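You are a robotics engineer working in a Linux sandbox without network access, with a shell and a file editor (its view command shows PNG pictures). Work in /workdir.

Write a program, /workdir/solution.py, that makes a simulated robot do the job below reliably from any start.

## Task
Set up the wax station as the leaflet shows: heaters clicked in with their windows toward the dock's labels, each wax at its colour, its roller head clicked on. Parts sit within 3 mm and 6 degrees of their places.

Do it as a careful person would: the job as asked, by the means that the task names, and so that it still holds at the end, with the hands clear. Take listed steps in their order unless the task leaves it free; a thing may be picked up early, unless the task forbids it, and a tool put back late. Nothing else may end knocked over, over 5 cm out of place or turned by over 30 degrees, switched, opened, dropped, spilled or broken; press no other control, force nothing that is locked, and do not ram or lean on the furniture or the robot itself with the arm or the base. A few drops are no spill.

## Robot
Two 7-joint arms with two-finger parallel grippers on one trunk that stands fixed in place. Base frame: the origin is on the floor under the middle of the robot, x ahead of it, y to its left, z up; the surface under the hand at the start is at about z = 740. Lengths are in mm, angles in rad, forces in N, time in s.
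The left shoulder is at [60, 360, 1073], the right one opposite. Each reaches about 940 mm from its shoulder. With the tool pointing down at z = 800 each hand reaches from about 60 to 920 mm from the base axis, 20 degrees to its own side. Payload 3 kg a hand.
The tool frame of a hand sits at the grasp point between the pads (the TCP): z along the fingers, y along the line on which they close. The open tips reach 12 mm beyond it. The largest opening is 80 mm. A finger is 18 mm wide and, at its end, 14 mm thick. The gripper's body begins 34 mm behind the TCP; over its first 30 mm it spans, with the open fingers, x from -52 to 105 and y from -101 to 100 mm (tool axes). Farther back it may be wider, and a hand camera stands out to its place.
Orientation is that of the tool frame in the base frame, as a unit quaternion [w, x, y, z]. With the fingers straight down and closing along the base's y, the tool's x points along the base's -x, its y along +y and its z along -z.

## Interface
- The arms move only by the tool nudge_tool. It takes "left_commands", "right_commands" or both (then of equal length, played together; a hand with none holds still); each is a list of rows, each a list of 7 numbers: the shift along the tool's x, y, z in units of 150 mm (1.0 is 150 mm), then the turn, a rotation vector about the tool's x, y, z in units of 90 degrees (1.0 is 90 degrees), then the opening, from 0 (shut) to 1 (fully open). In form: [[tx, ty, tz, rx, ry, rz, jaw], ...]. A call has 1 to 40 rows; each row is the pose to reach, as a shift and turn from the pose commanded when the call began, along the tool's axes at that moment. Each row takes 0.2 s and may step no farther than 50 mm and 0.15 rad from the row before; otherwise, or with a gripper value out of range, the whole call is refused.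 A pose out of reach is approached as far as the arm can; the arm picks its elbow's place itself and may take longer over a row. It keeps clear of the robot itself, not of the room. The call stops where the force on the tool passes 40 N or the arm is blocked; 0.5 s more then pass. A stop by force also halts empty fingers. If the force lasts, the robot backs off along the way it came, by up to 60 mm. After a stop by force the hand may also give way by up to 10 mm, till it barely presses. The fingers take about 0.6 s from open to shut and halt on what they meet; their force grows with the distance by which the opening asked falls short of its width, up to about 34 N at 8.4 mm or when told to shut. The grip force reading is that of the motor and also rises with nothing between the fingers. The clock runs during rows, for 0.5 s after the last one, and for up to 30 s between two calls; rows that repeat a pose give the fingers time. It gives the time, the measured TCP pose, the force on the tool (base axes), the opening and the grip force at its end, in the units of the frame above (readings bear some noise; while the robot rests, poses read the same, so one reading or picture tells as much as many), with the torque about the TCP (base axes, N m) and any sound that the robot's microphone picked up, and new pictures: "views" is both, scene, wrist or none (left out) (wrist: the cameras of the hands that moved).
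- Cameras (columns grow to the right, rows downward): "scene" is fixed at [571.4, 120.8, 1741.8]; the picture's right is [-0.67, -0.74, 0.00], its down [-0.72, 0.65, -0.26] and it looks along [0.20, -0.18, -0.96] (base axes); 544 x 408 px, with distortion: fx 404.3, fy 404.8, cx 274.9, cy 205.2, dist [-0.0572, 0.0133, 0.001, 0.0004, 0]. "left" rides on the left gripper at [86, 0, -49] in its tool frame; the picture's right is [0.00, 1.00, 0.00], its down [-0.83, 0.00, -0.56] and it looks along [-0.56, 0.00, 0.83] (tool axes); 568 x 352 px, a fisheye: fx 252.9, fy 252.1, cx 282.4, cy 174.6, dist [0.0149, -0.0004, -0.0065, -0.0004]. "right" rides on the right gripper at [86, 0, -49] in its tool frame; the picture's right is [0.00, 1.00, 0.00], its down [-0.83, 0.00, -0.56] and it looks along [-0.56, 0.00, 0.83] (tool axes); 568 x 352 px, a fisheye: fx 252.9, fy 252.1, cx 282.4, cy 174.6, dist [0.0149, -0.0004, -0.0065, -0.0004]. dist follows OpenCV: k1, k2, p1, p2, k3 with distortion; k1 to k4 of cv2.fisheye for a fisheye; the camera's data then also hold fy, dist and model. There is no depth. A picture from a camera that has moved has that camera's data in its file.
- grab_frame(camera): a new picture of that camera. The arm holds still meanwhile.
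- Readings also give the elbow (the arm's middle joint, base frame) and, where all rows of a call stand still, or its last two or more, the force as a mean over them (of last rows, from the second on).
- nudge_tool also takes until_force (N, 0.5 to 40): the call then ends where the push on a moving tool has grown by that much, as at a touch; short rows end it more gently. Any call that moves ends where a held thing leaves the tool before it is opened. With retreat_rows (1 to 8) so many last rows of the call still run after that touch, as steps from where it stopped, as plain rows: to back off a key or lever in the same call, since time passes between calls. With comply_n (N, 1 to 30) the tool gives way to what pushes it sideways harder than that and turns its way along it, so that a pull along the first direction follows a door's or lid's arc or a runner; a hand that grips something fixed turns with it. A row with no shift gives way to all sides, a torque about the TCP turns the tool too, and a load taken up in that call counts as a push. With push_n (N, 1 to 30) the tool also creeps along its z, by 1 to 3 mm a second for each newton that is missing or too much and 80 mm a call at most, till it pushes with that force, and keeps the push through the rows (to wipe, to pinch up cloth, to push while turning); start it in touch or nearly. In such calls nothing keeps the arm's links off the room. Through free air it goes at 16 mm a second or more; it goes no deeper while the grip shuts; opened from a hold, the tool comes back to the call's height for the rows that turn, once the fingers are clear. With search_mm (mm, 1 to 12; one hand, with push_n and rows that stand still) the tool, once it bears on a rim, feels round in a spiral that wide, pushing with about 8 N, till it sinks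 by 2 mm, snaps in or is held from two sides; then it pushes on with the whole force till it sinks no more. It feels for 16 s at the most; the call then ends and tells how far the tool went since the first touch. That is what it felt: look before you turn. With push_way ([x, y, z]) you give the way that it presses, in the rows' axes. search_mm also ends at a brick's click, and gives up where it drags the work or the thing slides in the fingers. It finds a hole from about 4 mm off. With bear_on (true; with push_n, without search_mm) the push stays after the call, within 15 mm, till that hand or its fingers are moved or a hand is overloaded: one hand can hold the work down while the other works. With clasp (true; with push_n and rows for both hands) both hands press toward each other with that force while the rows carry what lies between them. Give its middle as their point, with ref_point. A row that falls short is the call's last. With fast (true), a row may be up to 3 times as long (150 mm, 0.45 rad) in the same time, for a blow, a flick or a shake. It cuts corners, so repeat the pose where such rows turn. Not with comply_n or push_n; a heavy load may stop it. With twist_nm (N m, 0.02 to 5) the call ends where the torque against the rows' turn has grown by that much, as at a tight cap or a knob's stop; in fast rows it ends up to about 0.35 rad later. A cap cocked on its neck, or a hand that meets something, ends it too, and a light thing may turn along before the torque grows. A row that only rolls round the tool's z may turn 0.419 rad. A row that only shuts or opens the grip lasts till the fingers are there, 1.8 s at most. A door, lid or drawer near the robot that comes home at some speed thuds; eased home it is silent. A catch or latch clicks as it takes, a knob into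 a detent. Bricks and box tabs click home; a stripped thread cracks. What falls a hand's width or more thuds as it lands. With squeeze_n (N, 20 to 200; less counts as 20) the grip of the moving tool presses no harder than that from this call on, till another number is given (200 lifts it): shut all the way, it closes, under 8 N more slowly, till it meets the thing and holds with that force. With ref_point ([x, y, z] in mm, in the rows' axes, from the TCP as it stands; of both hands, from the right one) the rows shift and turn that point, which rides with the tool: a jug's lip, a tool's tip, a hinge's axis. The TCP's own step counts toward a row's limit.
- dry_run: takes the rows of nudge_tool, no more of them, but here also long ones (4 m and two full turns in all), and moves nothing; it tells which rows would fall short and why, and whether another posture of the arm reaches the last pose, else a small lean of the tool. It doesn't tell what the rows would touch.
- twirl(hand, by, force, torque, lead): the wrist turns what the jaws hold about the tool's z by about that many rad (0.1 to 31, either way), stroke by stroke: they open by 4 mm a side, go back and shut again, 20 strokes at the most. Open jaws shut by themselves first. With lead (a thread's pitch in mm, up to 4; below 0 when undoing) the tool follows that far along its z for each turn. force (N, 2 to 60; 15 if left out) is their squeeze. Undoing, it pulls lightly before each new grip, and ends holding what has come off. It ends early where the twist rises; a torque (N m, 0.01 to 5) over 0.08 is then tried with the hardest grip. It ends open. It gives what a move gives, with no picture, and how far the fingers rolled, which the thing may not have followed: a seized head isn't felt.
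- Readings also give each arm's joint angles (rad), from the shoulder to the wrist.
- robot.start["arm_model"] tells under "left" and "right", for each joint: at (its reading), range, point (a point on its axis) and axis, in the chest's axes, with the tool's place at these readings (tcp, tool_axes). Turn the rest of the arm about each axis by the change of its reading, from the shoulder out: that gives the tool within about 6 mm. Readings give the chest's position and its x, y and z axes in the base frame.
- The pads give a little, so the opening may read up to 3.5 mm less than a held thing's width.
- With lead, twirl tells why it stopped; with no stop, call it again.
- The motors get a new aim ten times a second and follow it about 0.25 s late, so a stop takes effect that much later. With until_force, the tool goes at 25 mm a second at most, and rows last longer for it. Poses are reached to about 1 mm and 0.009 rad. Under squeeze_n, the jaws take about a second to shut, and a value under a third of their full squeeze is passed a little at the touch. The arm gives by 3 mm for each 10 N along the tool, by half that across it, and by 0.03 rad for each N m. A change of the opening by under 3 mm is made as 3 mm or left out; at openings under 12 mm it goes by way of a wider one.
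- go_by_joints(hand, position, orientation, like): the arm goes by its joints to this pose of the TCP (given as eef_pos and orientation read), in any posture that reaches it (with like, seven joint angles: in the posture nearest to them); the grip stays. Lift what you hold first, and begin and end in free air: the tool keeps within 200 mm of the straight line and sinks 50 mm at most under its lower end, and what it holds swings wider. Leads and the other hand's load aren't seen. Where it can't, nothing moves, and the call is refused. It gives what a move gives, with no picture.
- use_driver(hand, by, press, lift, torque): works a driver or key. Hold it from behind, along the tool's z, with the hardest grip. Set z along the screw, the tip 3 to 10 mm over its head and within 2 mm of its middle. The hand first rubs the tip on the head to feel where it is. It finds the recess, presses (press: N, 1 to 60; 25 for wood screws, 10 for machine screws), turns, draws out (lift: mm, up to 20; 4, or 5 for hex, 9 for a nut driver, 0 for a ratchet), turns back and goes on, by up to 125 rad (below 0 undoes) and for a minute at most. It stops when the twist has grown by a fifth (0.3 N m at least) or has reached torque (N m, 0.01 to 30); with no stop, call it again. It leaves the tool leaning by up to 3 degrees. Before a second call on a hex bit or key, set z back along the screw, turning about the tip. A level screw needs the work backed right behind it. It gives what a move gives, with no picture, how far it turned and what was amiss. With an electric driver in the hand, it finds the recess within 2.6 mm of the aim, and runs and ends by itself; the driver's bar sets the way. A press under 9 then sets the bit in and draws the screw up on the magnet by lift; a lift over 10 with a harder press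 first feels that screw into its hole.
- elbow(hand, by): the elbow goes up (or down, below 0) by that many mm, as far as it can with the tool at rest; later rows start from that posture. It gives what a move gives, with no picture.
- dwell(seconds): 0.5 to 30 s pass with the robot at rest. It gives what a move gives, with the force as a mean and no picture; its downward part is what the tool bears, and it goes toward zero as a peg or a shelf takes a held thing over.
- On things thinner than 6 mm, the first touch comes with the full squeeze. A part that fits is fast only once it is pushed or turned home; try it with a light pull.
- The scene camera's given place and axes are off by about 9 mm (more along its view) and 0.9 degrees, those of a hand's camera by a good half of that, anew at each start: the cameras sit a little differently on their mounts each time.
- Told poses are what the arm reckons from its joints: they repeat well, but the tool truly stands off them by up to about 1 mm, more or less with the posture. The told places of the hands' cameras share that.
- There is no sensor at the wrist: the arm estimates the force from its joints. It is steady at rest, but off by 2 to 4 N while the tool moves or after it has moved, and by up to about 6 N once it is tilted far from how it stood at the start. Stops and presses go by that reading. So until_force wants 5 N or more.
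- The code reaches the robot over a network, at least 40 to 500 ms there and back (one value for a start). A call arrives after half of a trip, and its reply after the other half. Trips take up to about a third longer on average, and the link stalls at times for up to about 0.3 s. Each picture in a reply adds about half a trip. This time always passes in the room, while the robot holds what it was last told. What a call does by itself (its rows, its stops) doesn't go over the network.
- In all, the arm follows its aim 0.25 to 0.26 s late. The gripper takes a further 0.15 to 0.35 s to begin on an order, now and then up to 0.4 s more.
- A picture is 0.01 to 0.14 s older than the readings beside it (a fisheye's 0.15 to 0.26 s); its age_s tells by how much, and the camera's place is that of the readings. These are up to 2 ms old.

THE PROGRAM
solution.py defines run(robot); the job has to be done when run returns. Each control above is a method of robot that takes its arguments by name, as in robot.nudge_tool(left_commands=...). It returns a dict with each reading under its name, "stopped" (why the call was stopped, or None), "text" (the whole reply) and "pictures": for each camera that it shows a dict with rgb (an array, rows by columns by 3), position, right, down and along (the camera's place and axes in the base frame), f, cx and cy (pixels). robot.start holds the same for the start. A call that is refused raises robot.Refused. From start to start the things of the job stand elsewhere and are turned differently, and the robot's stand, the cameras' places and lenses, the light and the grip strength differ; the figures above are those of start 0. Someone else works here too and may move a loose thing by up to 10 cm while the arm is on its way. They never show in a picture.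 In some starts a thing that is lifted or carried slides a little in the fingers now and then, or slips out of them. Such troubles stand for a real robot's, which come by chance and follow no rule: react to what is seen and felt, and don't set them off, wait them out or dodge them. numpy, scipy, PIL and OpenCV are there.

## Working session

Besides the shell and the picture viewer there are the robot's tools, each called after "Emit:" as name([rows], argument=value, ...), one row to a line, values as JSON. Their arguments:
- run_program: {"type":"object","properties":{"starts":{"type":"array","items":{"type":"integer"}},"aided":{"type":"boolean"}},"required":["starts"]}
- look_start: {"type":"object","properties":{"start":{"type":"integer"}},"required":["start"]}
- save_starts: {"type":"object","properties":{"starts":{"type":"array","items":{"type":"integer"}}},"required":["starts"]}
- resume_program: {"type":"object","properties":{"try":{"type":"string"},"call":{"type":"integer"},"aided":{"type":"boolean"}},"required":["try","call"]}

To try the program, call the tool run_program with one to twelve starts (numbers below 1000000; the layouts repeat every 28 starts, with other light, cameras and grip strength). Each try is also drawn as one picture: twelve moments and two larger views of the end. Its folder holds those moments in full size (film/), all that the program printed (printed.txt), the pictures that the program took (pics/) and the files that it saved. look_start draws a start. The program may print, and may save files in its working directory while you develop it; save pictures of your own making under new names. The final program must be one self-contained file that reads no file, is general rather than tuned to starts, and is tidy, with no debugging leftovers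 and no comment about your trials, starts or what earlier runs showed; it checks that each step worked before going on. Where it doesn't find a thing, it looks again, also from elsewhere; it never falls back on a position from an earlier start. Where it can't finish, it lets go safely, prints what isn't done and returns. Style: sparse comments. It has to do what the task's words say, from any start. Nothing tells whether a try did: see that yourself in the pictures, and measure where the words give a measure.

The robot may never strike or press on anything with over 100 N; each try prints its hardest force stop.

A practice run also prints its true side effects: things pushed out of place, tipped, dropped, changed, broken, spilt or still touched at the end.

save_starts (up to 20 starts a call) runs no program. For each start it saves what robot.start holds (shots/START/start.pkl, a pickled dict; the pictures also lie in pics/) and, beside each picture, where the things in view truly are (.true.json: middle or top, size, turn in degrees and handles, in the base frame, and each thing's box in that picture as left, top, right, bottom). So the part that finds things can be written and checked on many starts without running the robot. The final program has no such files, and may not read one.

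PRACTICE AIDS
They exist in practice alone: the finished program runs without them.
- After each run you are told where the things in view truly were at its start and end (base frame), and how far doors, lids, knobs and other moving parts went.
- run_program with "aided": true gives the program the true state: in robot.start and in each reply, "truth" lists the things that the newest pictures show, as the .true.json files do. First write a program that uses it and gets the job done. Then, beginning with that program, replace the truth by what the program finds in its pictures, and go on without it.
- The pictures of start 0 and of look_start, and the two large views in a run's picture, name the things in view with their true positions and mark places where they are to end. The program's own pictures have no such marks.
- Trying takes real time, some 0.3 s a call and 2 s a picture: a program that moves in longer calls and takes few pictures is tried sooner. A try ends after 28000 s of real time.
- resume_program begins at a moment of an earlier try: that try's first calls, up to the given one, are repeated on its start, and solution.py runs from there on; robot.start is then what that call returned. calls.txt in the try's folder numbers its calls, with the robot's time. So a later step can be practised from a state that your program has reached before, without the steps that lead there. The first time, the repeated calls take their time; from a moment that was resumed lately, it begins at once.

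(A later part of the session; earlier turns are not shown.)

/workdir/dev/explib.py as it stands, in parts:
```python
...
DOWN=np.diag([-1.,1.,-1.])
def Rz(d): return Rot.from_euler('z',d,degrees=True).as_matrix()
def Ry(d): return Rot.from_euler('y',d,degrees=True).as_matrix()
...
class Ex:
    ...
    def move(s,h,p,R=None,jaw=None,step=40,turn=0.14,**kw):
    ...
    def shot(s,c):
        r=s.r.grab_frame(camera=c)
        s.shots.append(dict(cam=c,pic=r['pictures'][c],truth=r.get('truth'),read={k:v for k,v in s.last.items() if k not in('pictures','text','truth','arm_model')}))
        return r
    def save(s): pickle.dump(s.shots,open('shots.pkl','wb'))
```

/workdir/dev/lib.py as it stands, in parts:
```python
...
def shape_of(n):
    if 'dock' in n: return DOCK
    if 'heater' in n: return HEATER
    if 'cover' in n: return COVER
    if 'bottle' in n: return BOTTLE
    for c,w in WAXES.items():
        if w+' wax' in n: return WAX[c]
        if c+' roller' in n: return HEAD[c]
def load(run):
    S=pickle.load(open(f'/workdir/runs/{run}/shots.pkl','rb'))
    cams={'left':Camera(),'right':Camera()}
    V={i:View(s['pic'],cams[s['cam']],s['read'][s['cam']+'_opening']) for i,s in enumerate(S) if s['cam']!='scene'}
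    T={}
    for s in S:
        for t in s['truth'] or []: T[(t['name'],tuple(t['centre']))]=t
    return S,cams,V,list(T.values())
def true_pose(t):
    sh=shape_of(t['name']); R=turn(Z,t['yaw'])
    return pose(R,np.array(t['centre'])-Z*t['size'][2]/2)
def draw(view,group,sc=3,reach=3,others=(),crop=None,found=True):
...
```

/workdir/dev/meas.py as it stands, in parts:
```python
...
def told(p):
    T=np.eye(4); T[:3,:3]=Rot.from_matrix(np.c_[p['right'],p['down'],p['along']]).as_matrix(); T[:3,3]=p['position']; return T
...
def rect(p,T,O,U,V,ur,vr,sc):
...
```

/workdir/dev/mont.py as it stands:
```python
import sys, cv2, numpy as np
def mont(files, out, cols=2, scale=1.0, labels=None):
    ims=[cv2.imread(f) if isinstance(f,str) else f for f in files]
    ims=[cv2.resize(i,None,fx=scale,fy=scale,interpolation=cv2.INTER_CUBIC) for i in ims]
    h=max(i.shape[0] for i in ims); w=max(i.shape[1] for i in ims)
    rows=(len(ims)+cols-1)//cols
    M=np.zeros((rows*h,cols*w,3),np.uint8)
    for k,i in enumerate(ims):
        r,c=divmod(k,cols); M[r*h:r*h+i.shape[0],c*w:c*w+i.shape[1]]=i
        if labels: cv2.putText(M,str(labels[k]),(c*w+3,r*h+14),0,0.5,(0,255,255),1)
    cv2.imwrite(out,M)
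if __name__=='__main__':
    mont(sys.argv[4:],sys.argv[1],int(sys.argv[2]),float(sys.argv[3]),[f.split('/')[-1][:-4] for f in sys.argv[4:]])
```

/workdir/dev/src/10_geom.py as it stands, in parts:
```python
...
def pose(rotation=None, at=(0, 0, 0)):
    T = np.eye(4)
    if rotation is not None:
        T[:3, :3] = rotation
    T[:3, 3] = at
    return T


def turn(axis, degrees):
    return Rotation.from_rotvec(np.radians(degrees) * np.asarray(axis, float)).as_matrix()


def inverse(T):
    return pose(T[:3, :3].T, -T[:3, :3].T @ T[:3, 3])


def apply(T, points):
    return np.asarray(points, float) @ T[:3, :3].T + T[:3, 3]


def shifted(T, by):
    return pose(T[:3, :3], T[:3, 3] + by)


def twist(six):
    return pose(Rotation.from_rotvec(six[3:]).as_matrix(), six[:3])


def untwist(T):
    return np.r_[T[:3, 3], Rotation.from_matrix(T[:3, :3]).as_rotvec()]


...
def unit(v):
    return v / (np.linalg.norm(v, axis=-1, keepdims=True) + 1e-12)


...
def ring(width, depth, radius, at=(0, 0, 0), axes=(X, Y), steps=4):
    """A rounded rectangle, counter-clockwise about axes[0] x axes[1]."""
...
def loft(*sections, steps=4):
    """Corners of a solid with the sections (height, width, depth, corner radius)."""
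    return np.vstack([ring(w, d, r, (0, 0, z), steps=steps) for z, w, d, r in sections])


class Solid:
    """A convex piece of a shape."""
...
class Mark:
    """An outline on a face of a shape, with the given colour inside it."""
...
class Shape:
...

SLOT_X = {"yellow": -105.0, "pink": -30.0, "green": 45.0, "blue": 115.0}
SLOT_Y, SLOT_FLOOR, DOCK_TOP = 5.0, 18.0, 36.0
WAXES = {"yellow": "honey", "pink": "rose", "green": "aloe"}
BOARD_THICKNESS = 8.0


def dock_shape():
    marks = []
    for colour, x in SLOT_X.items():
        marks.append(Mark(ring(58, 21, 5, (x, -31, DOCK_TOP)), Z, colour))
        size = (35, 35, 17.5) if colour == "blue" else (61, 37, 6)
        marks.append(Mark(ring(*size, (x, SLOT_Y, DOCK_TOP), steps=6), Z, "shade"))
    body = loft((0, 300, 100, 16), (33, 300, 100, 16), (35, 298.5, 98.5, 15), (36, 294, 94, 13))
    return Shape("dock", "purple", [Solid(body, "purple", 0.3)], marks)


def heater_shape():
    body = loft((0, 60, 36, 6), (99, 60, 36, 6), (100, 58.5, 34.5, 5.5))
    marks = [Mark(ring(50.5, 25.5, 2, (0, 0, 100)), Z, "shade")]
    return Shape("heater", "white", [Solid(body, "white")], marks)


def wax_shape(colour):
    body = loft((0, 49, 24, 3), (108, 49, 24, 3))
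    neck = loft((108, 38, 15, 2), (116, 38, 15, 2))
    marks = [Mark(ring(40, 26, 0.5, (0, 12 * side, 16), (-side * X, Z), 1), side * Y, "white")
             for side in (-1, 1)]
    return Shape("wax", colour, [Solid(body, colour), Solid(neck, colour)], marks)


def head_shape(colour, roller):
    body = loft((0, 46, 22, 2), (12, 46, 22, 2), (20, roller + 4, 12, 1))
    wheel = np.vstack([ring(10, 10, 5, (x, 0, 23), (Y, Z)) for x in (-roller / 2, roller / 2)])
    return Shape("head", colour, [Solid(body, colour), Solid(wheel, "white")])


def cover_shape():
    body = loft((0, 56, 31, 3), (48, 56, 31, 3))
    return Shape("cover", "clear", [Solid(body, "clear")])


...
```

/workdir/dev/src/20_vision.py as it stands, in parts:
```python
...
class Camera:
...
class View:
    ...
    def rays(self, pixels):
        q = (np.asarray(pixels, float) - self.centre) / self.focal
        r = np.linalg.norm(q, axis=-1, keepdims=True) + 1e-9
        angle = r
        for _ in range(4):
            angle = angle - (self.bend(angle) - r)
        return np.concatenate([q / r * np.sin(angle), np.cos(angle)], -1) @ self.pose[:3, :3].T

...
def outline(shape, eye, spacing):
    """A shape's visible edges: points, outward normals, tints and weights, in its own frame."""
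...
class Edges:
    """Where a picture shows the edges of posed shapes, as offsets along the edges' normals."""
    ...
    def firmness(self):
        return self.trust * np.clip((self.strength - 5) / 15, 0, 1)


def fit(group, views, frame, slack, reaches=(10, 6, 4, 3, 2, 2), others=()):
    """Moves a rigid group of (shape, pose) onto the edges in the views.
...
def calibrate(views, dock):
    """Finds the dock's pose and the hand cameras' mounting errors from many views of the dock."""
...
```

View /workdir/view/a.png

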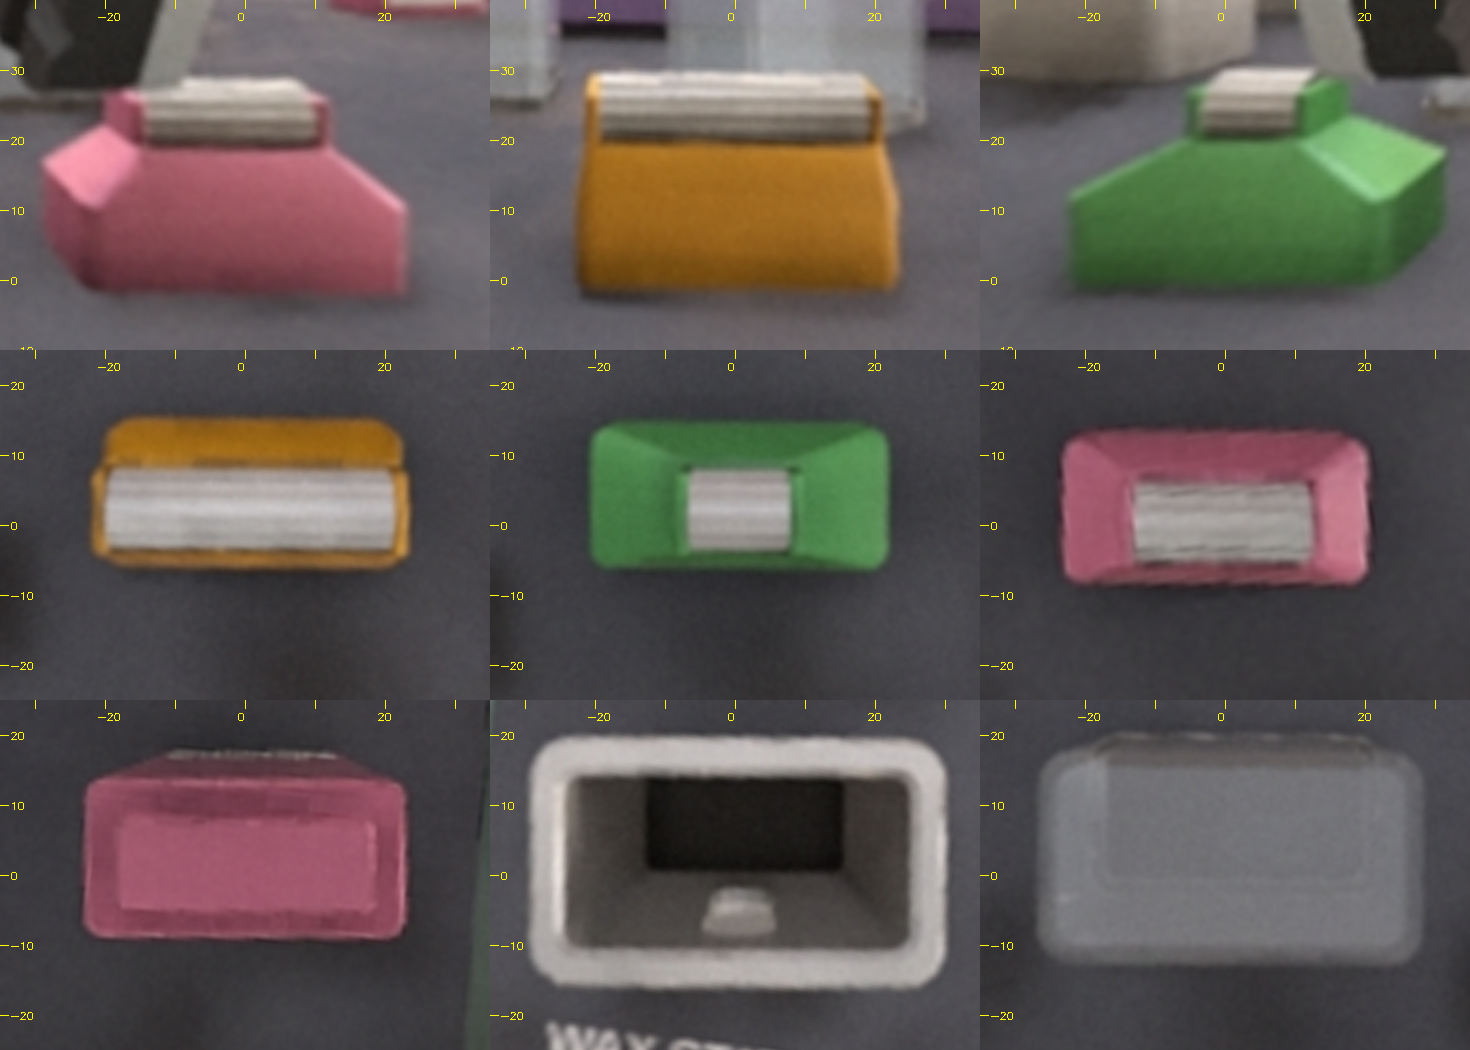

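View /workdir/view/b.png

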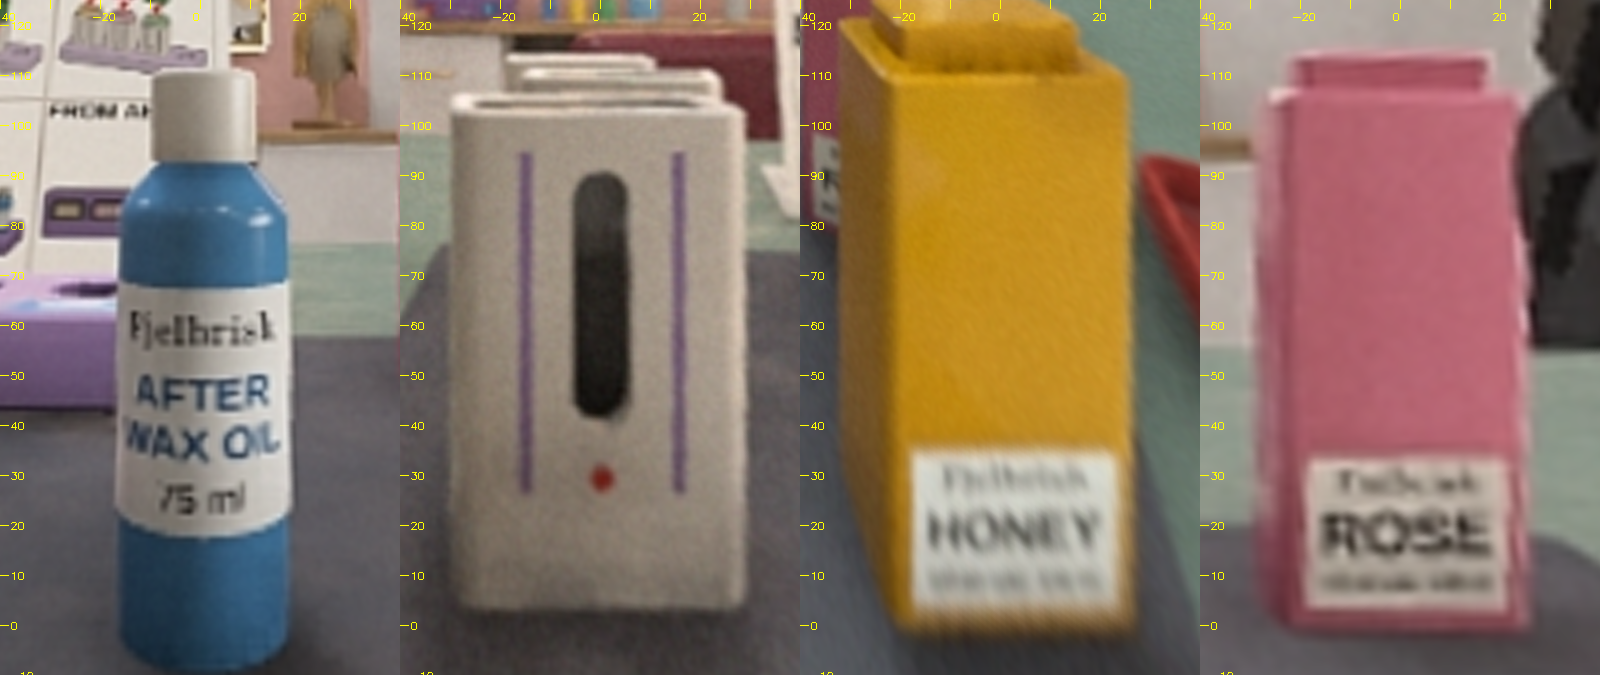

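```bash
cd /workdir; cat > dev/ba.py <<'E'
exec(open('/workdir/dev/lib.py').read())
from scipy.spatial import cKDTree
P=dict(d_sx=0,d_sy=6,d_sw=62,d_sd=38,d_sr=7,d_ww=36,d_wx=115,d_ly=-31,d_lw=59,d_ld=22,d_lr=5,d_w=300,d_d=100,d_f=3,d_r=16,d_pitch=75,
 h_w=60,h_d=36,h_r=6,h_iw=50.5,h_id=25.5,h_ir=2,h_f=1,h_wz=62,h_wh=50,h_ww=11,
 w_w=49,w_d=24,w_r=3,w_h=108,w_nw=37,w_nd=14,w_lw=40,w_lh=30,w_lz=18,
 k_w=46,k_d=22,k_r=3,k_h=12,k_th=20,k_td=12,k_te=4,k_rd=11,k_rz=22.5,k_y=40,k_p=26,k_g=14,k_eh=25,
 c_w=56,c_d=31,c_r=4,c_f=1,
 b_d=34,b_s=84,b_n=94,b_nd=19,b_cd=20)
def build(key,p):
    g=lambda n:p[key[0]+'_'+n]
    if key=='d':
        marks=[]
        for c,x in dict(yellow=-30-g('pitch')+g('sx'),pink=-30+g('sx'),green=-30+g('pitch')+g('sx'),blue=g('wx')).items():
            marks.append(Mark(ring(g('lw'),g('ld'),g('lr'),(x,g('ly'),36)),Z,c))
            size=(g('ww'),g('ww'),g('ww')/2) if c=='blue' else (g('sw'),g('sd'),g('sr'))
            marks.append(Mark(ring(*size,(x,g('sy'),36),steps=6),Z,'shade'))
        w,d,r,f=g('w'),g('d'),g('r'),g('f')
        return Shape('dock','purple',[Solid(loft((0,w,d,r),(36-f,w,d,r),(36-.3*f,w-.6*f,d-.6*f,r-.3*f),(36,w-2*f,d-2*f,r-f)),'purple',0.3)],marks)
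    if key=='h':
        w,d,r,f=g('w'),g('d'),g('r'),g('f')
        return Shape('heater','white',[Solid(loft((0,w,d,r),(100-f,w,d,r),(100,w-2*f,d-2*f,r-f)),'white')],[Mark(ring(g('iw'),g('id'),g('ir'),(0,0,100)),Z,'shade'),Mark(ring(g('ww'),g('wh'),g('ww')/2,(0,-d/2,g('wz')),(X,Z)),-Y,'shade',0.5)])
    if key[0]=='w':
        c=key[2:]; w,d,r=g('w'),g('d'),g('r')
        return Shape('wax',c,[Solid(loft((0,w,d,r),(g('h'),w,d,r)),c),Solid(loft((g('h'),g('nw'),g('nd'),2),(116,g('nw'),g('nd'),2)),c)],[Mark(ring(g('lw'),g('lh'),.5,(0,d/2*s,g('lz')),(-s*X,Z),1),s*Y,'white') for s in(-1,1)])
    if key[0]=='k':
        c=key[2:]; w,d,r=g('w'),g('d'),g('r'); L=g(c[0])
        body=loft((0,w,d,r),(g('h'),w,d,r),(g('th'),L+g('te'),g('td'),1))
        wheel=np.vstack([ring(g('rd'),g('rd'),g('rd')/2,(x,0,g('rz')),(Y,Z)) for x in(-L/2,L/2)])
        return Shape('head',c,[Solid(body,c),Solid(wheel,'white')])
    if key=='c':
        w,d,r,f=g('w'),g('d'),g('r'),g('f')
        return Shape('cover','clear',[Solid(loft((0,w,d,r),(48-f,w,d,r),(48,w-2*f,d-2*f,r-f)),'clear')])
    if key=='b':
        return Shape('bottle','blue',[Solid(loft(*[(z,d,d,d/2) for z,d in((0,g('d')-2),(2,g('d')),(g('s'),g('d')),(g('n'),g('nd')))],steps=6),None),Solid(loft((g('n'),g('cd'),g('cd'),g('cd')/2),(112,g('cd'),g('cd'),g('cd')/2),steps=6),'white')])
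def keyof(sh): return {'dock':'d','heater':'h','cover':'c','bottle':'b','wax':'w_'+sh.colour,'head':'k_'+sh.colour}[sh.kind]
names=list(P); idx={n:i for i,n in enumerate(names)}; N=len(names)
iK=N; N+=5
runs=[]
for run,L in [('005_start4',[1,2,3,4,5,6,7,8,21,22,23,24,25,26,27,28]),('005_start11',[1,2,3,4,5,6,7,8,21,22,23,24,25,26,27,28])]:
    S,cams,V,TR=load(run)
    calibrate([V[i] for i in L],true_pose([t for t in TR if 'dock' in t['name']][0]))
    objs=[]
    for t in TR:
        sh=shape_of(t['name'])
        if sh is None or t['tilt']: continue
        objs.append(dict(key=keyof(sh),T0=true_pose(t),x=np.zeros(6),i=N,name=t['name'])); N+=6
    for c in cams.values(): c.i=N; N+=6
    for v in V.values(): v.i=N; N+=6; v.told0=v.told.copy(); v.x=np.zeros(6); v.f0=v.focal.copy(); v.c0=v.centre.copy(); v.d0=v.dist.copy()
    runs.append((cams,V,objs))
K=np.zeros(5); FITK=len(sys.argv)>1
P0=dict(P)
for it,reach in enumerate((5,3,3,2,2,2)):
    H=np.zeros((N,N)); B=np.zeros(N); shapes={}; res=[]
    for cams,V,objs in runs:
        for o in objs:
            k=o['key']
            if k not in shapes: shapes[k]=(build(k,P),{n:build(k,{**P,n:P[n]+0.3}) for n in names if n[0]==k[0]})
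            o['T']=o['T0']@twist(o['x'])
        for v in V.values():
            eye=v.pose[:3,3]
            for o in objs:
                sh,var=shapes[o['key']]; T=o['T']
                if np.linalg.norm(eye-T[:3,3])>(420 if o['key']=='d' else 300): continue
                e=Edges(v,[(sh,T)],reach,[(shapes[q['key']][0],q['T']) for q in objs if q is not o])
                if len(e.points)<20: continue
                J=np.zeros((len(e.points),N))
                Ti=inverse(T); pl=apply(Ti,e.points); nl=e.normals@T[:3,:3]; el=apply(Ti,eye)
                J[:,o['i']:o['i']+6]=np.c_[nl,np.cross(pl,nl)]
                for F,i in((v.pose,v.camera.i),(v.tool,v.i)):
                    pc=apply(inverse(F),e.points); nc=e.normals@F[:3,:3]; J[:,i:i+6]=-np.c_[nc,np.cross(pc,nc)]
                d0=unit(pl-el); rng=np.linalg.norm(pl-el,axis=1)
                for n,s2 in var.items():
                    p2,n2,_,_=outline(s2,el,0.004)
                    dd,j=cKDTree(np.c_[unit(p2-el),0.05*n2]).query(np.c_[d0,0.05*nl])
                    J[:,idx[n]]=np.clip(-np.sum(d0*n2[j],1)*rng/0.3,-3,3)*(dd<0.02)
                J*=e.scale[:,None]
                q=(e.pixels-v.centre); r2=np.sum((q/v.focal)**2,1)
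                J[:,iK]=q[:,0]*e.way[:,0]; J[:,iK+1]=q[:,1]*e.way[:,1]; J[:,iK+2]=e.way[:,0]; J[:,iK+3]=e.way[:,1]; J[:,iK+4]=np.sum(q*e.way,1)*r2
                w=e.firmness()/(1+(e.offset/(0.35*reach))**2)**2
                c=np.flatnonzero(J.any(0)); Jc=J[:,c]
                H[np.ix_(c,c)]+=Jc.T@(Jc*w[:,None]); B[c]+=Jc.T@(w*e.offset); res.append((o['key'],np.median(np.abs(e.offset[e.firmness()>0.2])) if (e.firmness()>0.2).any() else np.nan))
    def prior(i,x,s):
        s=np.array(s,float); n=len(s); H[range(i,i+n),range(i,i+n)]+=s**-2; B[i:i+n]-=np.array(x)*s**-2
    prior(0,[P[n]-P0[n] for n in names],[1.]*len(names))
    prior(iK,K,[0.01,0.01,2,2,0.01] if FITK else [1e-6]*5)
    for cams,V,objs in runs:
        for o in objs: prior(o['i'],o['x'],[.3,.3,.02,1e-4,1e-4,.006])
        for c in cams.values(): prior(c.i,untwist(c.error),[5,5,5,.01,.01,.01])
        for v in V.values(): prior(v.i,v.x,[.4,.4,.4,.0012,.0012,.0012])
    dx=np.linalg.solve(H,B)
    for n in names: P[n]+=dx[idx[n]]
    K+=dx[iK:iK+5]
    for cams,V,objs in runs:
        for o in objs: o['x']+=dx[o['i']:o['i']+6]
        for c in cams.values(): c.error=c.error@twist(dx[c.i:c.i+6])
        for v in V.values():
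            v.x+=dx[v.i:v.i+6]; v.told=v.told0@inverse(MOUNT)@twist(v.x)@MOUNT
            v.focal=v.f0*(1+K[:2]); v.centre=v.c0+K[2:4]; v.dist=v.d0+[K[4],0,0,0]
    print(it,{k:round(float(np.nanmean([r for q,r in res if q==k])),2) for k in shapes},flush=True)
print({n:round(float(P[n]),2) for n in names}); print('K',K*[100,100,1,1,100])
for cams,V,objs in runs:
    print([untwist(c.error)*[1,1,1,57.3,57.3,57.3] for c in cams.values()])
    print('view rms',np.sqrt(np.mean([v.x**2 for v in V.values()],0))*[1,1,1,57.3,57.3,57.3])
    print([(o['name'][:8],*(o['x'][[0,1,5]]*[1,1,57.3]).round(1).tolist()) for o in objs])
E
(time python3 dev/ba.py > /tmp/ba0.txt) 2>&1 | grep real & OMP_NUM_THREADS=1 python3 dev/ba.py k > /tmp/ba1.txt; wait; tail -9 /tmp/ba0.txt; tail -9 /tmp/ba1.txt
```

```text
real	0m51.040s
5 {'d': 0.29, 'c': 0.34, 'w_pink': 0.22, 'w_green': 0.23, 'b': 0.31, 'h': 0.24, 'k_yellow': 0.2, 'k_pink': 0.21, 'k_green': 0.22, 'w_yellow': 0.2}
{'d_sx': 0.05, 'd_sy': 4.41, 'd_sw': 61.42, 'd_sd': 37.66, 'd_sr': 6.95, 'd_ww': 35.25, 'd_wx': 114.94, 'd_ly': -32.02, 'd_lw': 57.7, 'd_ld': 21.01, 'd_lr': 6.24, 'd_w': 299.08, 'd_d': 99.03, 'd_f': 1.34, 'd_r': 15.29, 'd_pitch': 74.94, 'h_w': 59.56, 'h_d': 35.73, 'h_r': 5.27, 'h_iw': 50.19, 'h_id': 25.29, 'h_ir': 3.14, 'h_f': -0.2, 'h_wz': 63.0, 'h_wh': 50.37, 'h_ww': 11.42, 'w_w': 49.19, 'w_d': 24.17, 'w_r': 2.54, 'w_h': 107.53, 'w_nw': 36.62, 'w_nd': 12.97, 'w_lw': 40.2, 'w_lh': 30.97, 'w_lz': 19.52, 'k_w': 46.44, 'k_d': 22.05, 'k_r': 3.51, 'k_h': 12.35, 'k_th': 19.11, 'k_td': 12.56, 'k_te': 5.85, 'k_rd': 10.93, 'k_rz': 22.27, 'k_y': 40.37, 'k_p': 24.65, 'k_g': 13.94, 'k_eh': 24.5, 'c_w': 55.72, 'c_d': 30.57, 'c_r': 4.7, 'c_f': 2.05, 'b_d': 34.48, 'b_s': 84.04, 'b_n': 94.13, 'b_nd': 19.01, 'b_cd': 20.61}
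K [ 0. -0. -0. -0.  0.]
[array([ 1.91,  5.84,  2.61, -0.22, -0.08,  0.39]), array([-0.71, -1.85, -2.37, -0.04,  0.28,  0.06])]
view rms [0.51 0.39 0.33 0.04 0.05 0.04]
[('wax heat', 0.1, 0.5, -0.1), ('clear ro', -0.0, 0.2, -0.2), ('rose wax', -0.1, 0.1, 0.0), ('clear ro', -0.0, 0.0, 0.1), ('aloe wax', -0.0, 0.0, -0.2), ('clear ro', -0.0, -0.2, -0.4), ('after wa', -0.1, 0.1, -0.0), ('roll-on ', -0.1, 0.4, -0.2), ('yellow r', -0.1, 0.1, -0.1), ('roll-on ', -0.1, 0.4, -0.1), ('pink rol', -0.1, 0.1, -0.0), ('roll-on ', 0.1, 0.4, -0.2), ('green ro', -0.1, 0.2, -0.1)]
[array([ 3.27,  0.19,  1.98,  0.16, -0.24,  0.28]), array([-3.65, -1.08,  5.27,  0.2 , -0.16, -0.17])]
view rms [0.54 0.53 0.61 0.06 0.06 0.05]
[('wax heat', -0.3, 0.4, -0.3), ('honey wa', -0.2, 0.2, 0.1), ('clear ro', -0.8, -0.2, -0.2), ('rose wax', -0.5, 0.1, -0.2), ('clear ro', 0.3, -0.6, 0.0), ('clear ro', -0.7, 0.1, -0.4), ('after wa', 0.0, 0.1, -0.0), ('roll-on ', -0.0, 0.2, -0.4), ('yellow r', 0.2, 0.5, -0.3), ('roll-on ', -0.1, 0.2, -0.3), ('pink rol', 0.2, 0.7, -0.2), ('roll-on ', -0.2, 0.0, -0.2), ('green ro', 0.2, 0.4, -0.3)]
5 {'d': 0.29, 'c': 0.34, 'w_pink': 0.28, 'w_green': 0.3, 'b': 0.31, 'h': 0.23, 'k_yellow': 0.2, 'k_pink': 0.2, 'k_green': 0.22, 'w_yellow': 0.18}
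{'d_sx': 0.06, 'd_sy': 4.4, 'd_sw': 61.35, 'd_sd': 37.67, 'd_sr': 6.98, 'd_ww': 35.22, 'd_wx': 114.81, 'd_ly': -32.04, 'd_lw': 57.64, 'd_ld': 21.02, 'd_lr': 6.23, 'd_w': 298.88, 'd_d': 99.14, 'd_f': 1.46, 'd_r': 15.38, 'd_pitch': 74.87, 'h_w': 59.54, 'h_d': 35.8, 'h_r': 5.21, 'h_iw': 50.19, 'h_id': 25.34, 'h_ir': 3.16, 'h_f': -0.2, 'h_wz': 62.98, 'h_wh': 50.3, 'h_ww': 11.4, 'w_w': 49.26, 'w_d': 24.24, 'w_r': 2.7, 'w_h': 107.51, 'w_nw': 36.96, 'w_nd': 13.01, 'w_lw': 40.18, 'w_lh': 30.96, 'w_lz': 19.49, 'k_w': 46.43, 'k_d': 22.07, 'k_r': 3.5, 'k_h': 12.31, 'k_th': 19.22, 'k_td': 12.38, 'k_te': 5.81, 'k_rd': 10.94, 'k_rz': 22.27, 'k_y': 40.33, 'k_p': 24.66, 'k_g': 13.88, 'k_eh': 24.68, 'c_w': 55.73, 'c_d': 30.6, 'c_r': 4.71, 'c_f': 2.07, 'b_d': 34.54, 'b_s': 83.99, 'b_n': 94.23, 'b_nd': 19.14, 'b_cd': 20.66}
K [ 0.31  0.12 -0.71 -0.18 -0.16]
[array([ 1.83,  5.87,  2.24, -0.18, -0.22,  0.38]), array([-0.81, -1.85, -2.81, -0.  ,  0.13,  0.06])]
view rms [0.53 0.38 0.36 0.03 0.05 0.04]
[('wax heat', 0.1, 0.6, -0.1), ('clear ro', 0.0, 0.3, -0.2), ('rose wax', -0.2, 0.1, 0.0), ('clear ro', -0.0, 0.0, 0.2), ('aloe wax', -0.1, -0.1, -0.2), ('clear ro', 0.0, -0.2, -0.4), ('after wa', -0.1, 0.0, -0.0), ('roll-on ', -0.1, 0.2, -0.1), ('yellow r', -0.1, 0.0, -0.1), ('roll-on ', -0.0, 0.4, -0.1), ('pink rol', -0.1, 0.0, -0.0), ('roll-on ', 0.2, 0.5, -0.2), ('green ro', -0.0, 0.1, -0.1)]
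[array([ 3.18,  0.19,  1.61,  0.2 , -0.37,  0.28]), array([-3.78, -1.06,  4.84,  0.25, -0.3 , -0.17])]
view rms [0.54 0.5  0.62 0.06 0.06 0.05]
[('wax heat', -0.3, 0.5, -0.3), ('honey wa', -0.3, 0.3, 0.1), ('clear ro', -0.8, -0.2, -0.2), ('rose wax', -0.4, 0.2, -0.2), ('clear ro', 0.3, -0.6, 0.1), ('clear ro', -0.7, 0.1, -0.4), ('after wa', -0.1, -0.0, -0.0), ('roll-on ', 0.0, -0.0, -0.3), ('yellow r', 0.2, 0.4, -0.2), ('roll-on ', -0.1, 0.2, -0.3), ('pink rol', 0.1, 0.6, -0.2), ('roll-on ', -0.1, 0.2, -0.2), ('green ro', 0.2, 0.4, -0.3)]
```

```bash
cd /workdir; python3 - <<'E'
import re
s=open('dev/src/10_geom.py').read()
a=s.index('SLOT_X = '); 
s=s[:a]+'''SLOT_X = {"yellow": -105.0, "pink": -30.0, "green": 45.0, "blue": 115.0}
SLOT_Y, SLOT_FLOOR, DOCK_TOP = 4.4, 18.0, 36.0
WAXES = {"yellow": "honey", "pink": "rose", "green": "aloe"}


def dock_shape():
    marks = []
    for colour, x in SLOT_X.items():
        marks.append(Mark(ring(57.8, 21, 6, (x, -32, DOCK_TOP)), Z, colour))
        size = (35.2, 35.2, 17.6) if colour == "blue" else (61.4, 37.6, 7)
        marks.append(Mark(ring(*size, (x, SLOT_Y, DOCK_TOP), steps=6), Z, "shade"))
    body = loft((0, 299.3, 99.2, 15.5), (34.5, 299.3, 99.2, 15.5), (36, 297, 97, 14))
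    return Shape("dock", "purple", [Solid(body, "purple", 0.3)], marks)


def heater_shape():
    body = loft((0, 59.6, 35.8, 5.3), (100, 59.6, 35.8, 5.3))
    mouth = Mark(ring(50.2, 25.3, 3, (0, 0, 100)), Z, "shade")
    window = Mark(ring(11.4, 50.3, 5.7, (0, -18, 63), (X, Z)), -Y, "shade", 0.5)
    return Shape("heater", "white", [Solid(body, "white")], [mouth, window])


def wax_shape(colour):
    body = loft((0, 49.2, 24.2, 2.6), (107.6, 49.2, 24.2, 2.6))
    neck = loft((107.6, 36.6, 13, 2), (116, 36.6, 13, 2))
    labels = [Mark(ring(40.2, 31, 0.5, (0, 12.1 * side, 19.5), (-side * X, Z), 1), side * Y, "white")
              for side in (-1, 1)]
    return Shape("wax", colour, [Solid(body, colour), Solid(neck, colour)], labels)


def head_shape(colour, roller):
    body = loft((0, 46.4, 22.1, 3.5), (12.3, 46.4, 22.1, 3.5), (19.2, min(roller + 6, 45), 12.5, 1))
    wheel = np.vstack([ring(11, 11, 5.5, (x, 0, 22.3), (Y, Z)) for x in (-roller / 2, roller / 2)])
    return Shape("head", colour, [Solid(body, colour), Solid(wheel, "white")])


def cover_shape():
    body = loft((0, 55.8, 30.6, 4.7), (46, 55.8, 30.6, 4.7), (48, 52, 26.6, 2.7))
    return Shape("cover", "clear", [Solid(body, "clear")])


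def bottle_shape():
    body = loft(*[(z, d, d, d / 2) for z, d in ((0, 32), (2, 34.4), (84, 34.4), (94, 19))], steps=6)
    cap = loft((94, 20.6, 20.6, 10.3), (112, 20.6, 20.6, 10.3), steps=6)
    return Shape("bottle", "blue", [Solid(body, None), Solid(cap, "white")])


DOCK, HEATER, COVER, BOTTLE = dock_shape(), heater_shape(), cover_shape(), bottle_shape()
WAX = {colour: wax_shape(colour) for colour in WAXES}
HEAD = {colour: head_shape(colour, roller)
        for colour, roller in (("yellow", 40.2), ("pink", 24.8), ("green", 14))}
'''
open('dev/src/10_geom.py','w').write(s)
E
cat > dev/m5.py <<'E'
exec(open('/workdir/dev/lib.py').read())
from meas import rect
S,cams,V,TR=load('004_start0')
calibrate([V[i] for i in [3,4,6,9,10,11,12,14,15]],true_pose([t for t in TR if 'dock' in t['name']][0]))
a=rect(S[17]['pic'],V[17].pose,[600,100,1050],-X,Z,(-130,130),(-30,130),3)
b=rect(S[18]['pic'],V[18].pose,[600,100,1050],-X,Z,(-130,130),(-30,130),3)
cv2.imwrite('/workdir/view/a.png',np.hstack([a,b]))
# leaflet corners
S,cams,V,TR=load('004_start0')
calibrate([V[i] for i in [3,4,6,9,10,11,12,14,15]],true_pose([t for t in TR if 'dock' in t['name']][0]))
def tri(obs):
    A=np.zeros((3,3)); b=np.zeros(3)
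    for i,p in obs:
        d=V[i].rays(np.array(p)/1.5); M=np.eye(3)-np.outer(d,d); A+=M; b+=M@V[i].pose[:3,3]
    return np.linalg.solve(A,b)
print('top-left',tri([(0,(425,359)),(1,(1227-852,447)),(2,(520,930-528))]))
print('bottom-left',tri([(0,(443,98)),(1,(1238-852,128)),(2,(571,616-528))]))
print('bottom-right',tri([(0,(90,114)),(1,(881-852,152)),(2,(88,620-528))]))
E
python3 dev/m5.py
```

```text
top-left [1177.77   84.55 1009.98]
bottom-left [1028.81  102.5   746.86]
bottom-right [ 982.7  -324.65  743.81]
```

View /workdir/view/a.png

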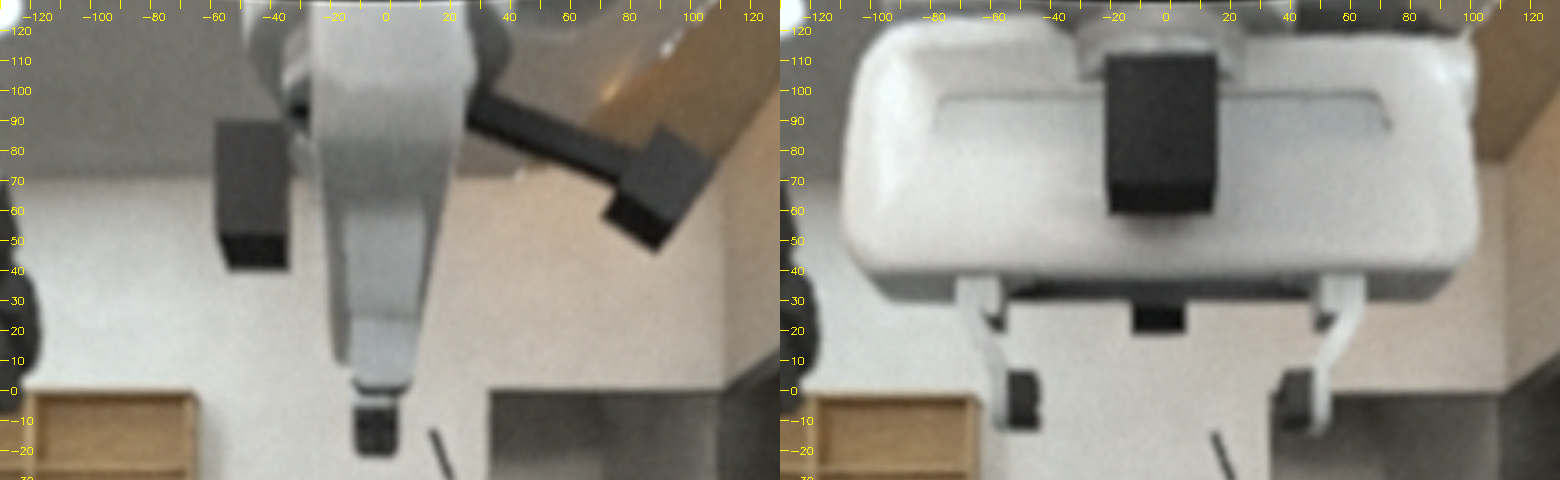

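```bash
cd /workdir
cat > dev/e3.py <<'E'
def run(robot):
    import io, contextlib
    np.set_printoptions(precision=2,suppress=True,linewidth=200)
    e=Ex(robot); cam=Camera(); h='left'
    T=robot.start['truth']
    def find(n): return [pose(turn(Z,t['yaw']),np.array(t['centre'])-Z*t['size'][2]/2) for t in sorted([t for t in T if n in t['name']],key=lambda t:t['centre'][0])]
    D=find('dock')[0]; y=D[1,3]
    def g(p,R=None,h='left',**k):
        with contextlib.redirect_stdout(io.StringIO()): e.move(h,p,R,**k)
    def look():
        r=e.shot(h); return View(r['pictures'][h],cam,e.last[h+'_opening'])
    g([450,-420,1080],DOWN,'right')
    O=lambda az,t,roll: Rz(az)@Ry(-t)@Rz(roll)@DOWN
    V=[]
    for p,R in (([720,y+40,950],O(0,0,0)),([790,y+120,940],O(0,10,-60)),([800,y+100,940],O(0,15,-110)),([830,y+50,900],O(0,40,-179))):
        g(p,R); V.append(look())
    D,_=calibrate(V,D); print(D[:3,3],untwist(cam.error))
    rows=[[0,0,0.5,0,0,0,1],[0,0,1.5,0,0,0,1]]
    r=robot.dry_run(left_commands=rows); print(r)
    r=robot.dry_run(left_commands=[[0,0,0,0,0,-1,1],[0,0,0,0,0,1,1],[0,0,0,0,0,0,1]]); print(r)
    G=pose(turn(Z,90)@O(0,40,-180),(0,0,98))
    def tool(): p,R=e.pose(h); return pose(R,p)
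    def to(T,**k): e.move(h,T[:3,3],T[:3,:3],**k)
    for k,colour in enumerate(['pink','yellow']):
        H=find('roll-on')[k]
        g([H[0,3],H[1,3],950],(H@G)[:3,:3],jaw=80)
        to(shifted(H@G,Z*35)); v=look()
        m,s,_=fit([(HEATER,H)],[v],H,(10,10,.3,.1,.1,5)); print('heater',untwist(inverse(H)@m@H),s); H=m@H
        to(H@G); to(tool(),jaw=0); print(e.last['text'])
        G2=inverse(H)@tool()
        to(shifted(tool(),Z*90))
        S=shifted(D@pose(None,(SLOT_X[colour],SLOT_Y,DOCK_TOP)),Z*10)
        to(shifted(S@G2,Z*50)); to(S@G2)
        for it in range(3):
            v=look(); Hh=v.tool@inverse(G2)
            m,s,I=fit([(HEATER,Hh)],[v],v.tool,(4,1.5,4,.5,4,.5)); Hh=m@Hh
            m2,s2,I2=fit([(DOCK,D)],[v],shifted(S,-Z*10),(3,3,1,.2,.2,.5),(5,3,2,2),[(HEATER,Hh)])
            Sv=m2@S; print('held',untwist(inverse(v.tool)@m@v.tool),s,'dock',untwist(inverse(S)@Sv),s2,'miss',untwist(inverse(Sv)@Hh)*[1,1,1,57.3,57.3,57.3])
            G2=inverse(Hh)@v.tool
            to(Sv@inverse(Hh)@v.tool@inverse(v.tool)@tool())
        if k==0:
            for d in (X,-X,Y,-Y): to(shifted(tool(),d*0.4))
        v=look()
        to(shifted(tool(),-Z*32),step=4,until_force=8); print(e.last['text']); look()
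        print('foot z',(tool()@inverse(G2))[2,3]-D[2,3])
        to(shifted(tool(),-Z*10),step=2,until_force=28); print(e.last['text']); look()
        print('foot z',(tool()@inverse(G2))[2,3]-D[2,3])
        to(tool(),jaw=64); look()
        to(shifted(tool(),Z*60)); look(); print([t for t in e.shot('scene')['truth'] if 'roll-on' in t['name']])
    e.save()
E
cat dev/src/10_geom.py dev/src/20_vision.py dev/explib.py dev/e3.py > solution.py
```

```text
(no output)
```

Emit:
run_program(starts=[4], aided=true)

```text
start 4: the program ran to its end; ended at 74 s after 63 calls; force stops 0; side effects: none; picture: runs/006_start4/film.png
truly, at the start (base frame, mm): wax heater dock middle [855.0, 20.0, 766.0], turned -90.0 degrees; honey wax cartridge middle [722.0, -375.0, 752.0], turned 143.0 degrees; clear roller cover middle [735.0, 130.0, 772.0], turned -86.0 degrees; rose wax cartridge middle [855.0, -242.0, 806.0], turned -86.0 degrees; clear roller cover middle [720.0, 44.0, 772.0], turned 131.0 degrees; aloe wax cartridge middle [697.0, -273.0, 806.0], turned -150.0 degrees; clear roller cover middle [751.0, -42.0, 772.0], turned 83.0 degrees; after wax oil bottle middle [670.0, -140.0, 804.0], turned -90.0 degrees; roll-on heater middle [675.0, 275.0, 798.0], turned -82.0 degrees; yellow roller head middle [655.0, 60.0, 762.0], turned -85.0 degrees; roll-on heater middle [765.0, 263.0, 798.0], turned -95.0 degrees; pink roller head middle [655.0, -30.0, 762.0], turned -98.0 degrees; roll-on heater middle [855.0, 275.0, 798.0], turned -87.0 degrees; green roller head middle [655.0, 150.0, 762.0], turned -90.0 degrees; wax station board middle [770.0, 20.0, 744.0], turned -90.0 degrees
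truly, at the end (base frame, mm): wax heater dock middle [855.0, 20.0, 766.0], turned -90.0 degrees; honey wax cartridge middle [722.0, -375.0, 752.0], turned 143.0 degrees; clear roller cover middle [735.0, 130.0, 772.0], turned -86.0 degrees; rose wax cartridge middle [855.0, -242.0, 806.0], turned -86.0 degrees; clear roller cover middle [720.0, 44.0, 772.0], turned 131.0 degrees; aloe wax cartridge middle [697.0, -273.0, 806.0], turned -150.0 degrees; clear roller cover middle [751.0, -42.0, 772.0], turned 83.0 degrees; after wax oil bottle middle [670.0, -140.0, 804.0], turned -90.0 degrees; roll-on heater middle [860.0, 50.0, 817.0], turned -90.0 degrees; yellow roller head middle [655.0, 60.0, 762.0], turned -85.0 degrees; roll-on heater middle [860.0, 125.0, 817.0], turned -90.0 degrees; pink roller head middle [655.0, -30.0, 762.0], turned -98.0 degrees; roll-on heater middle [855.0, 275.0, 798.0], turned -87.0 degrees; green roller head middle [655.0, 150.0, 762.0], turned -90.0 degrees; wax station board middle [770.0, 20.0, 744.0], turned -90.0 degrees; wax station leaflet middle [1074.0, 58.0, 873.0], turned -90.0 degrees
nger_force: 43.5
left_joint angles: [0.115, 0.984, 0.192, 1.293, -1.031, 0.311, -2.063]
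left_elbow: [363.9, 309.0, 1180.9]
right_eef_pos: [450.3, -419.8, 1080.0]
right_orientation: [0.0, 0.0, 1.0, 0.0]
right_contact_force: [-0.5, -0.8, 0.0]
right_moment: [0.02, -0.11, 0.08]
right_opening: 80.2
right_finger_force: 0.0
right_joint angles: [-0.024, -0.48, -0.117, 2.529, -0.061, 1.091, -0.101]
right_elbow: [-12.9, -368.0, 1391.0]
left joints allow a turn about the tool's z of: [1.571, -5.411]
chest position: [-0.2, 0.2, 1073.1]
chest axes: [[1.0, 0.0, 0.0], [0.0, 1.0, 0.0], [0.0, 0.0, 1.0]]
stopped in row 8 (left hand): the force on the tool changed by as much as was asked; the commanded pose now lies on the row's line, as far along as the tool got
foot z 22.813921496148282
move left [861.9 125.9 858.5] err [-0.2  0.7  8.4] rot 0.012 stop None F [-1.0, 2.0, 10.0] open 60.0 q [0.112, 0.988, 0.192, 1.293, -1.031, 0.295, -2.059]
clock: 68.9
left_eef_pos: [861.7, 126.6, 866.9]
left_orientation: [0.007, 0.939, 0.002, 0.344]
left_contact_force: [-1.0, 2.0, 10.0]
left_moment: [-0.37, 0.44, 0.0]
left_opening: 60.0
left_finger_force: 44.0
left_joint angles: [0.112, 0.988, 0.192, 1.293, -1.031, 0.295, -2.059]
left_elbow: [365.1, 310.0, 1179.1]
right_eef_pos: [449.9, -419.8, 1080.0]
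right_orientation: [0.0, 0.0, 1.0, 0.0]
right_contact_force: [-0.5, -0.8, 0.0]
right_moment: [0.03, -0.1, 0.08]
right_opening: 80.2
right_finger_force: 0.1
right_joint angles: [-0.024, -0.48, -0.117, 2.529, -0.061, 1.091, -0.101]
right_elbow: [-12.9, -368.0, 1391.0]
left joints allow a turn about the tool's z of: [1.571, -5.411]
chest position: [-0.5, 0.3, 1073.1]
chest axes: [[1.0, 0.0, 0.0003], [0.0, 1.0, -0.0001], [-0.0003, 0.0001, 1.0]]
foot z 21.23098847308472
move left [861.7 126.6 866.9] err [-0.1  0.6  0.4] rot 0.003 stop None F [0.1, 0.3, 1.5] open 63.8 q [0.108, 0.984, 0.195, 1.299, -1.03, 0.293, -2.061]
move left [861.6 127.2 927.3] err [-0.6 -2.4 -9.5] rot 0.025 stop None F [0.5, -2.1, -0.1] open 63.8 q [0.084, 0.892, 0.25, 1.339, -0.981, 0.372, -2.138]
[{'name': 'roll-on heater', 'centre': [860.0, 50.0, 817.0], 'size': [60.0, 36.0, 100.0], 'yaw': -90.0, 'tilt': 0, 'foot_top_z': [767.0, 867.0]}, {'name': 'roll-on heater', 'centre': [860.0, 125.0, 817.0], 'size': [60.0, 36.0, 100.0], 'yaw': -90.0, 'tilt': 0, 'foot_top_z': [767.0, 867.0]}, {'name': 'roll-on heater', 'centre': [855.0, 275.0, 798.0], 'size': [60.0, 36.0, 100.0], 'yaw': -87.0, 'tilt': 0, 'foot_top_z': [748.0, 848.0]}]
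```

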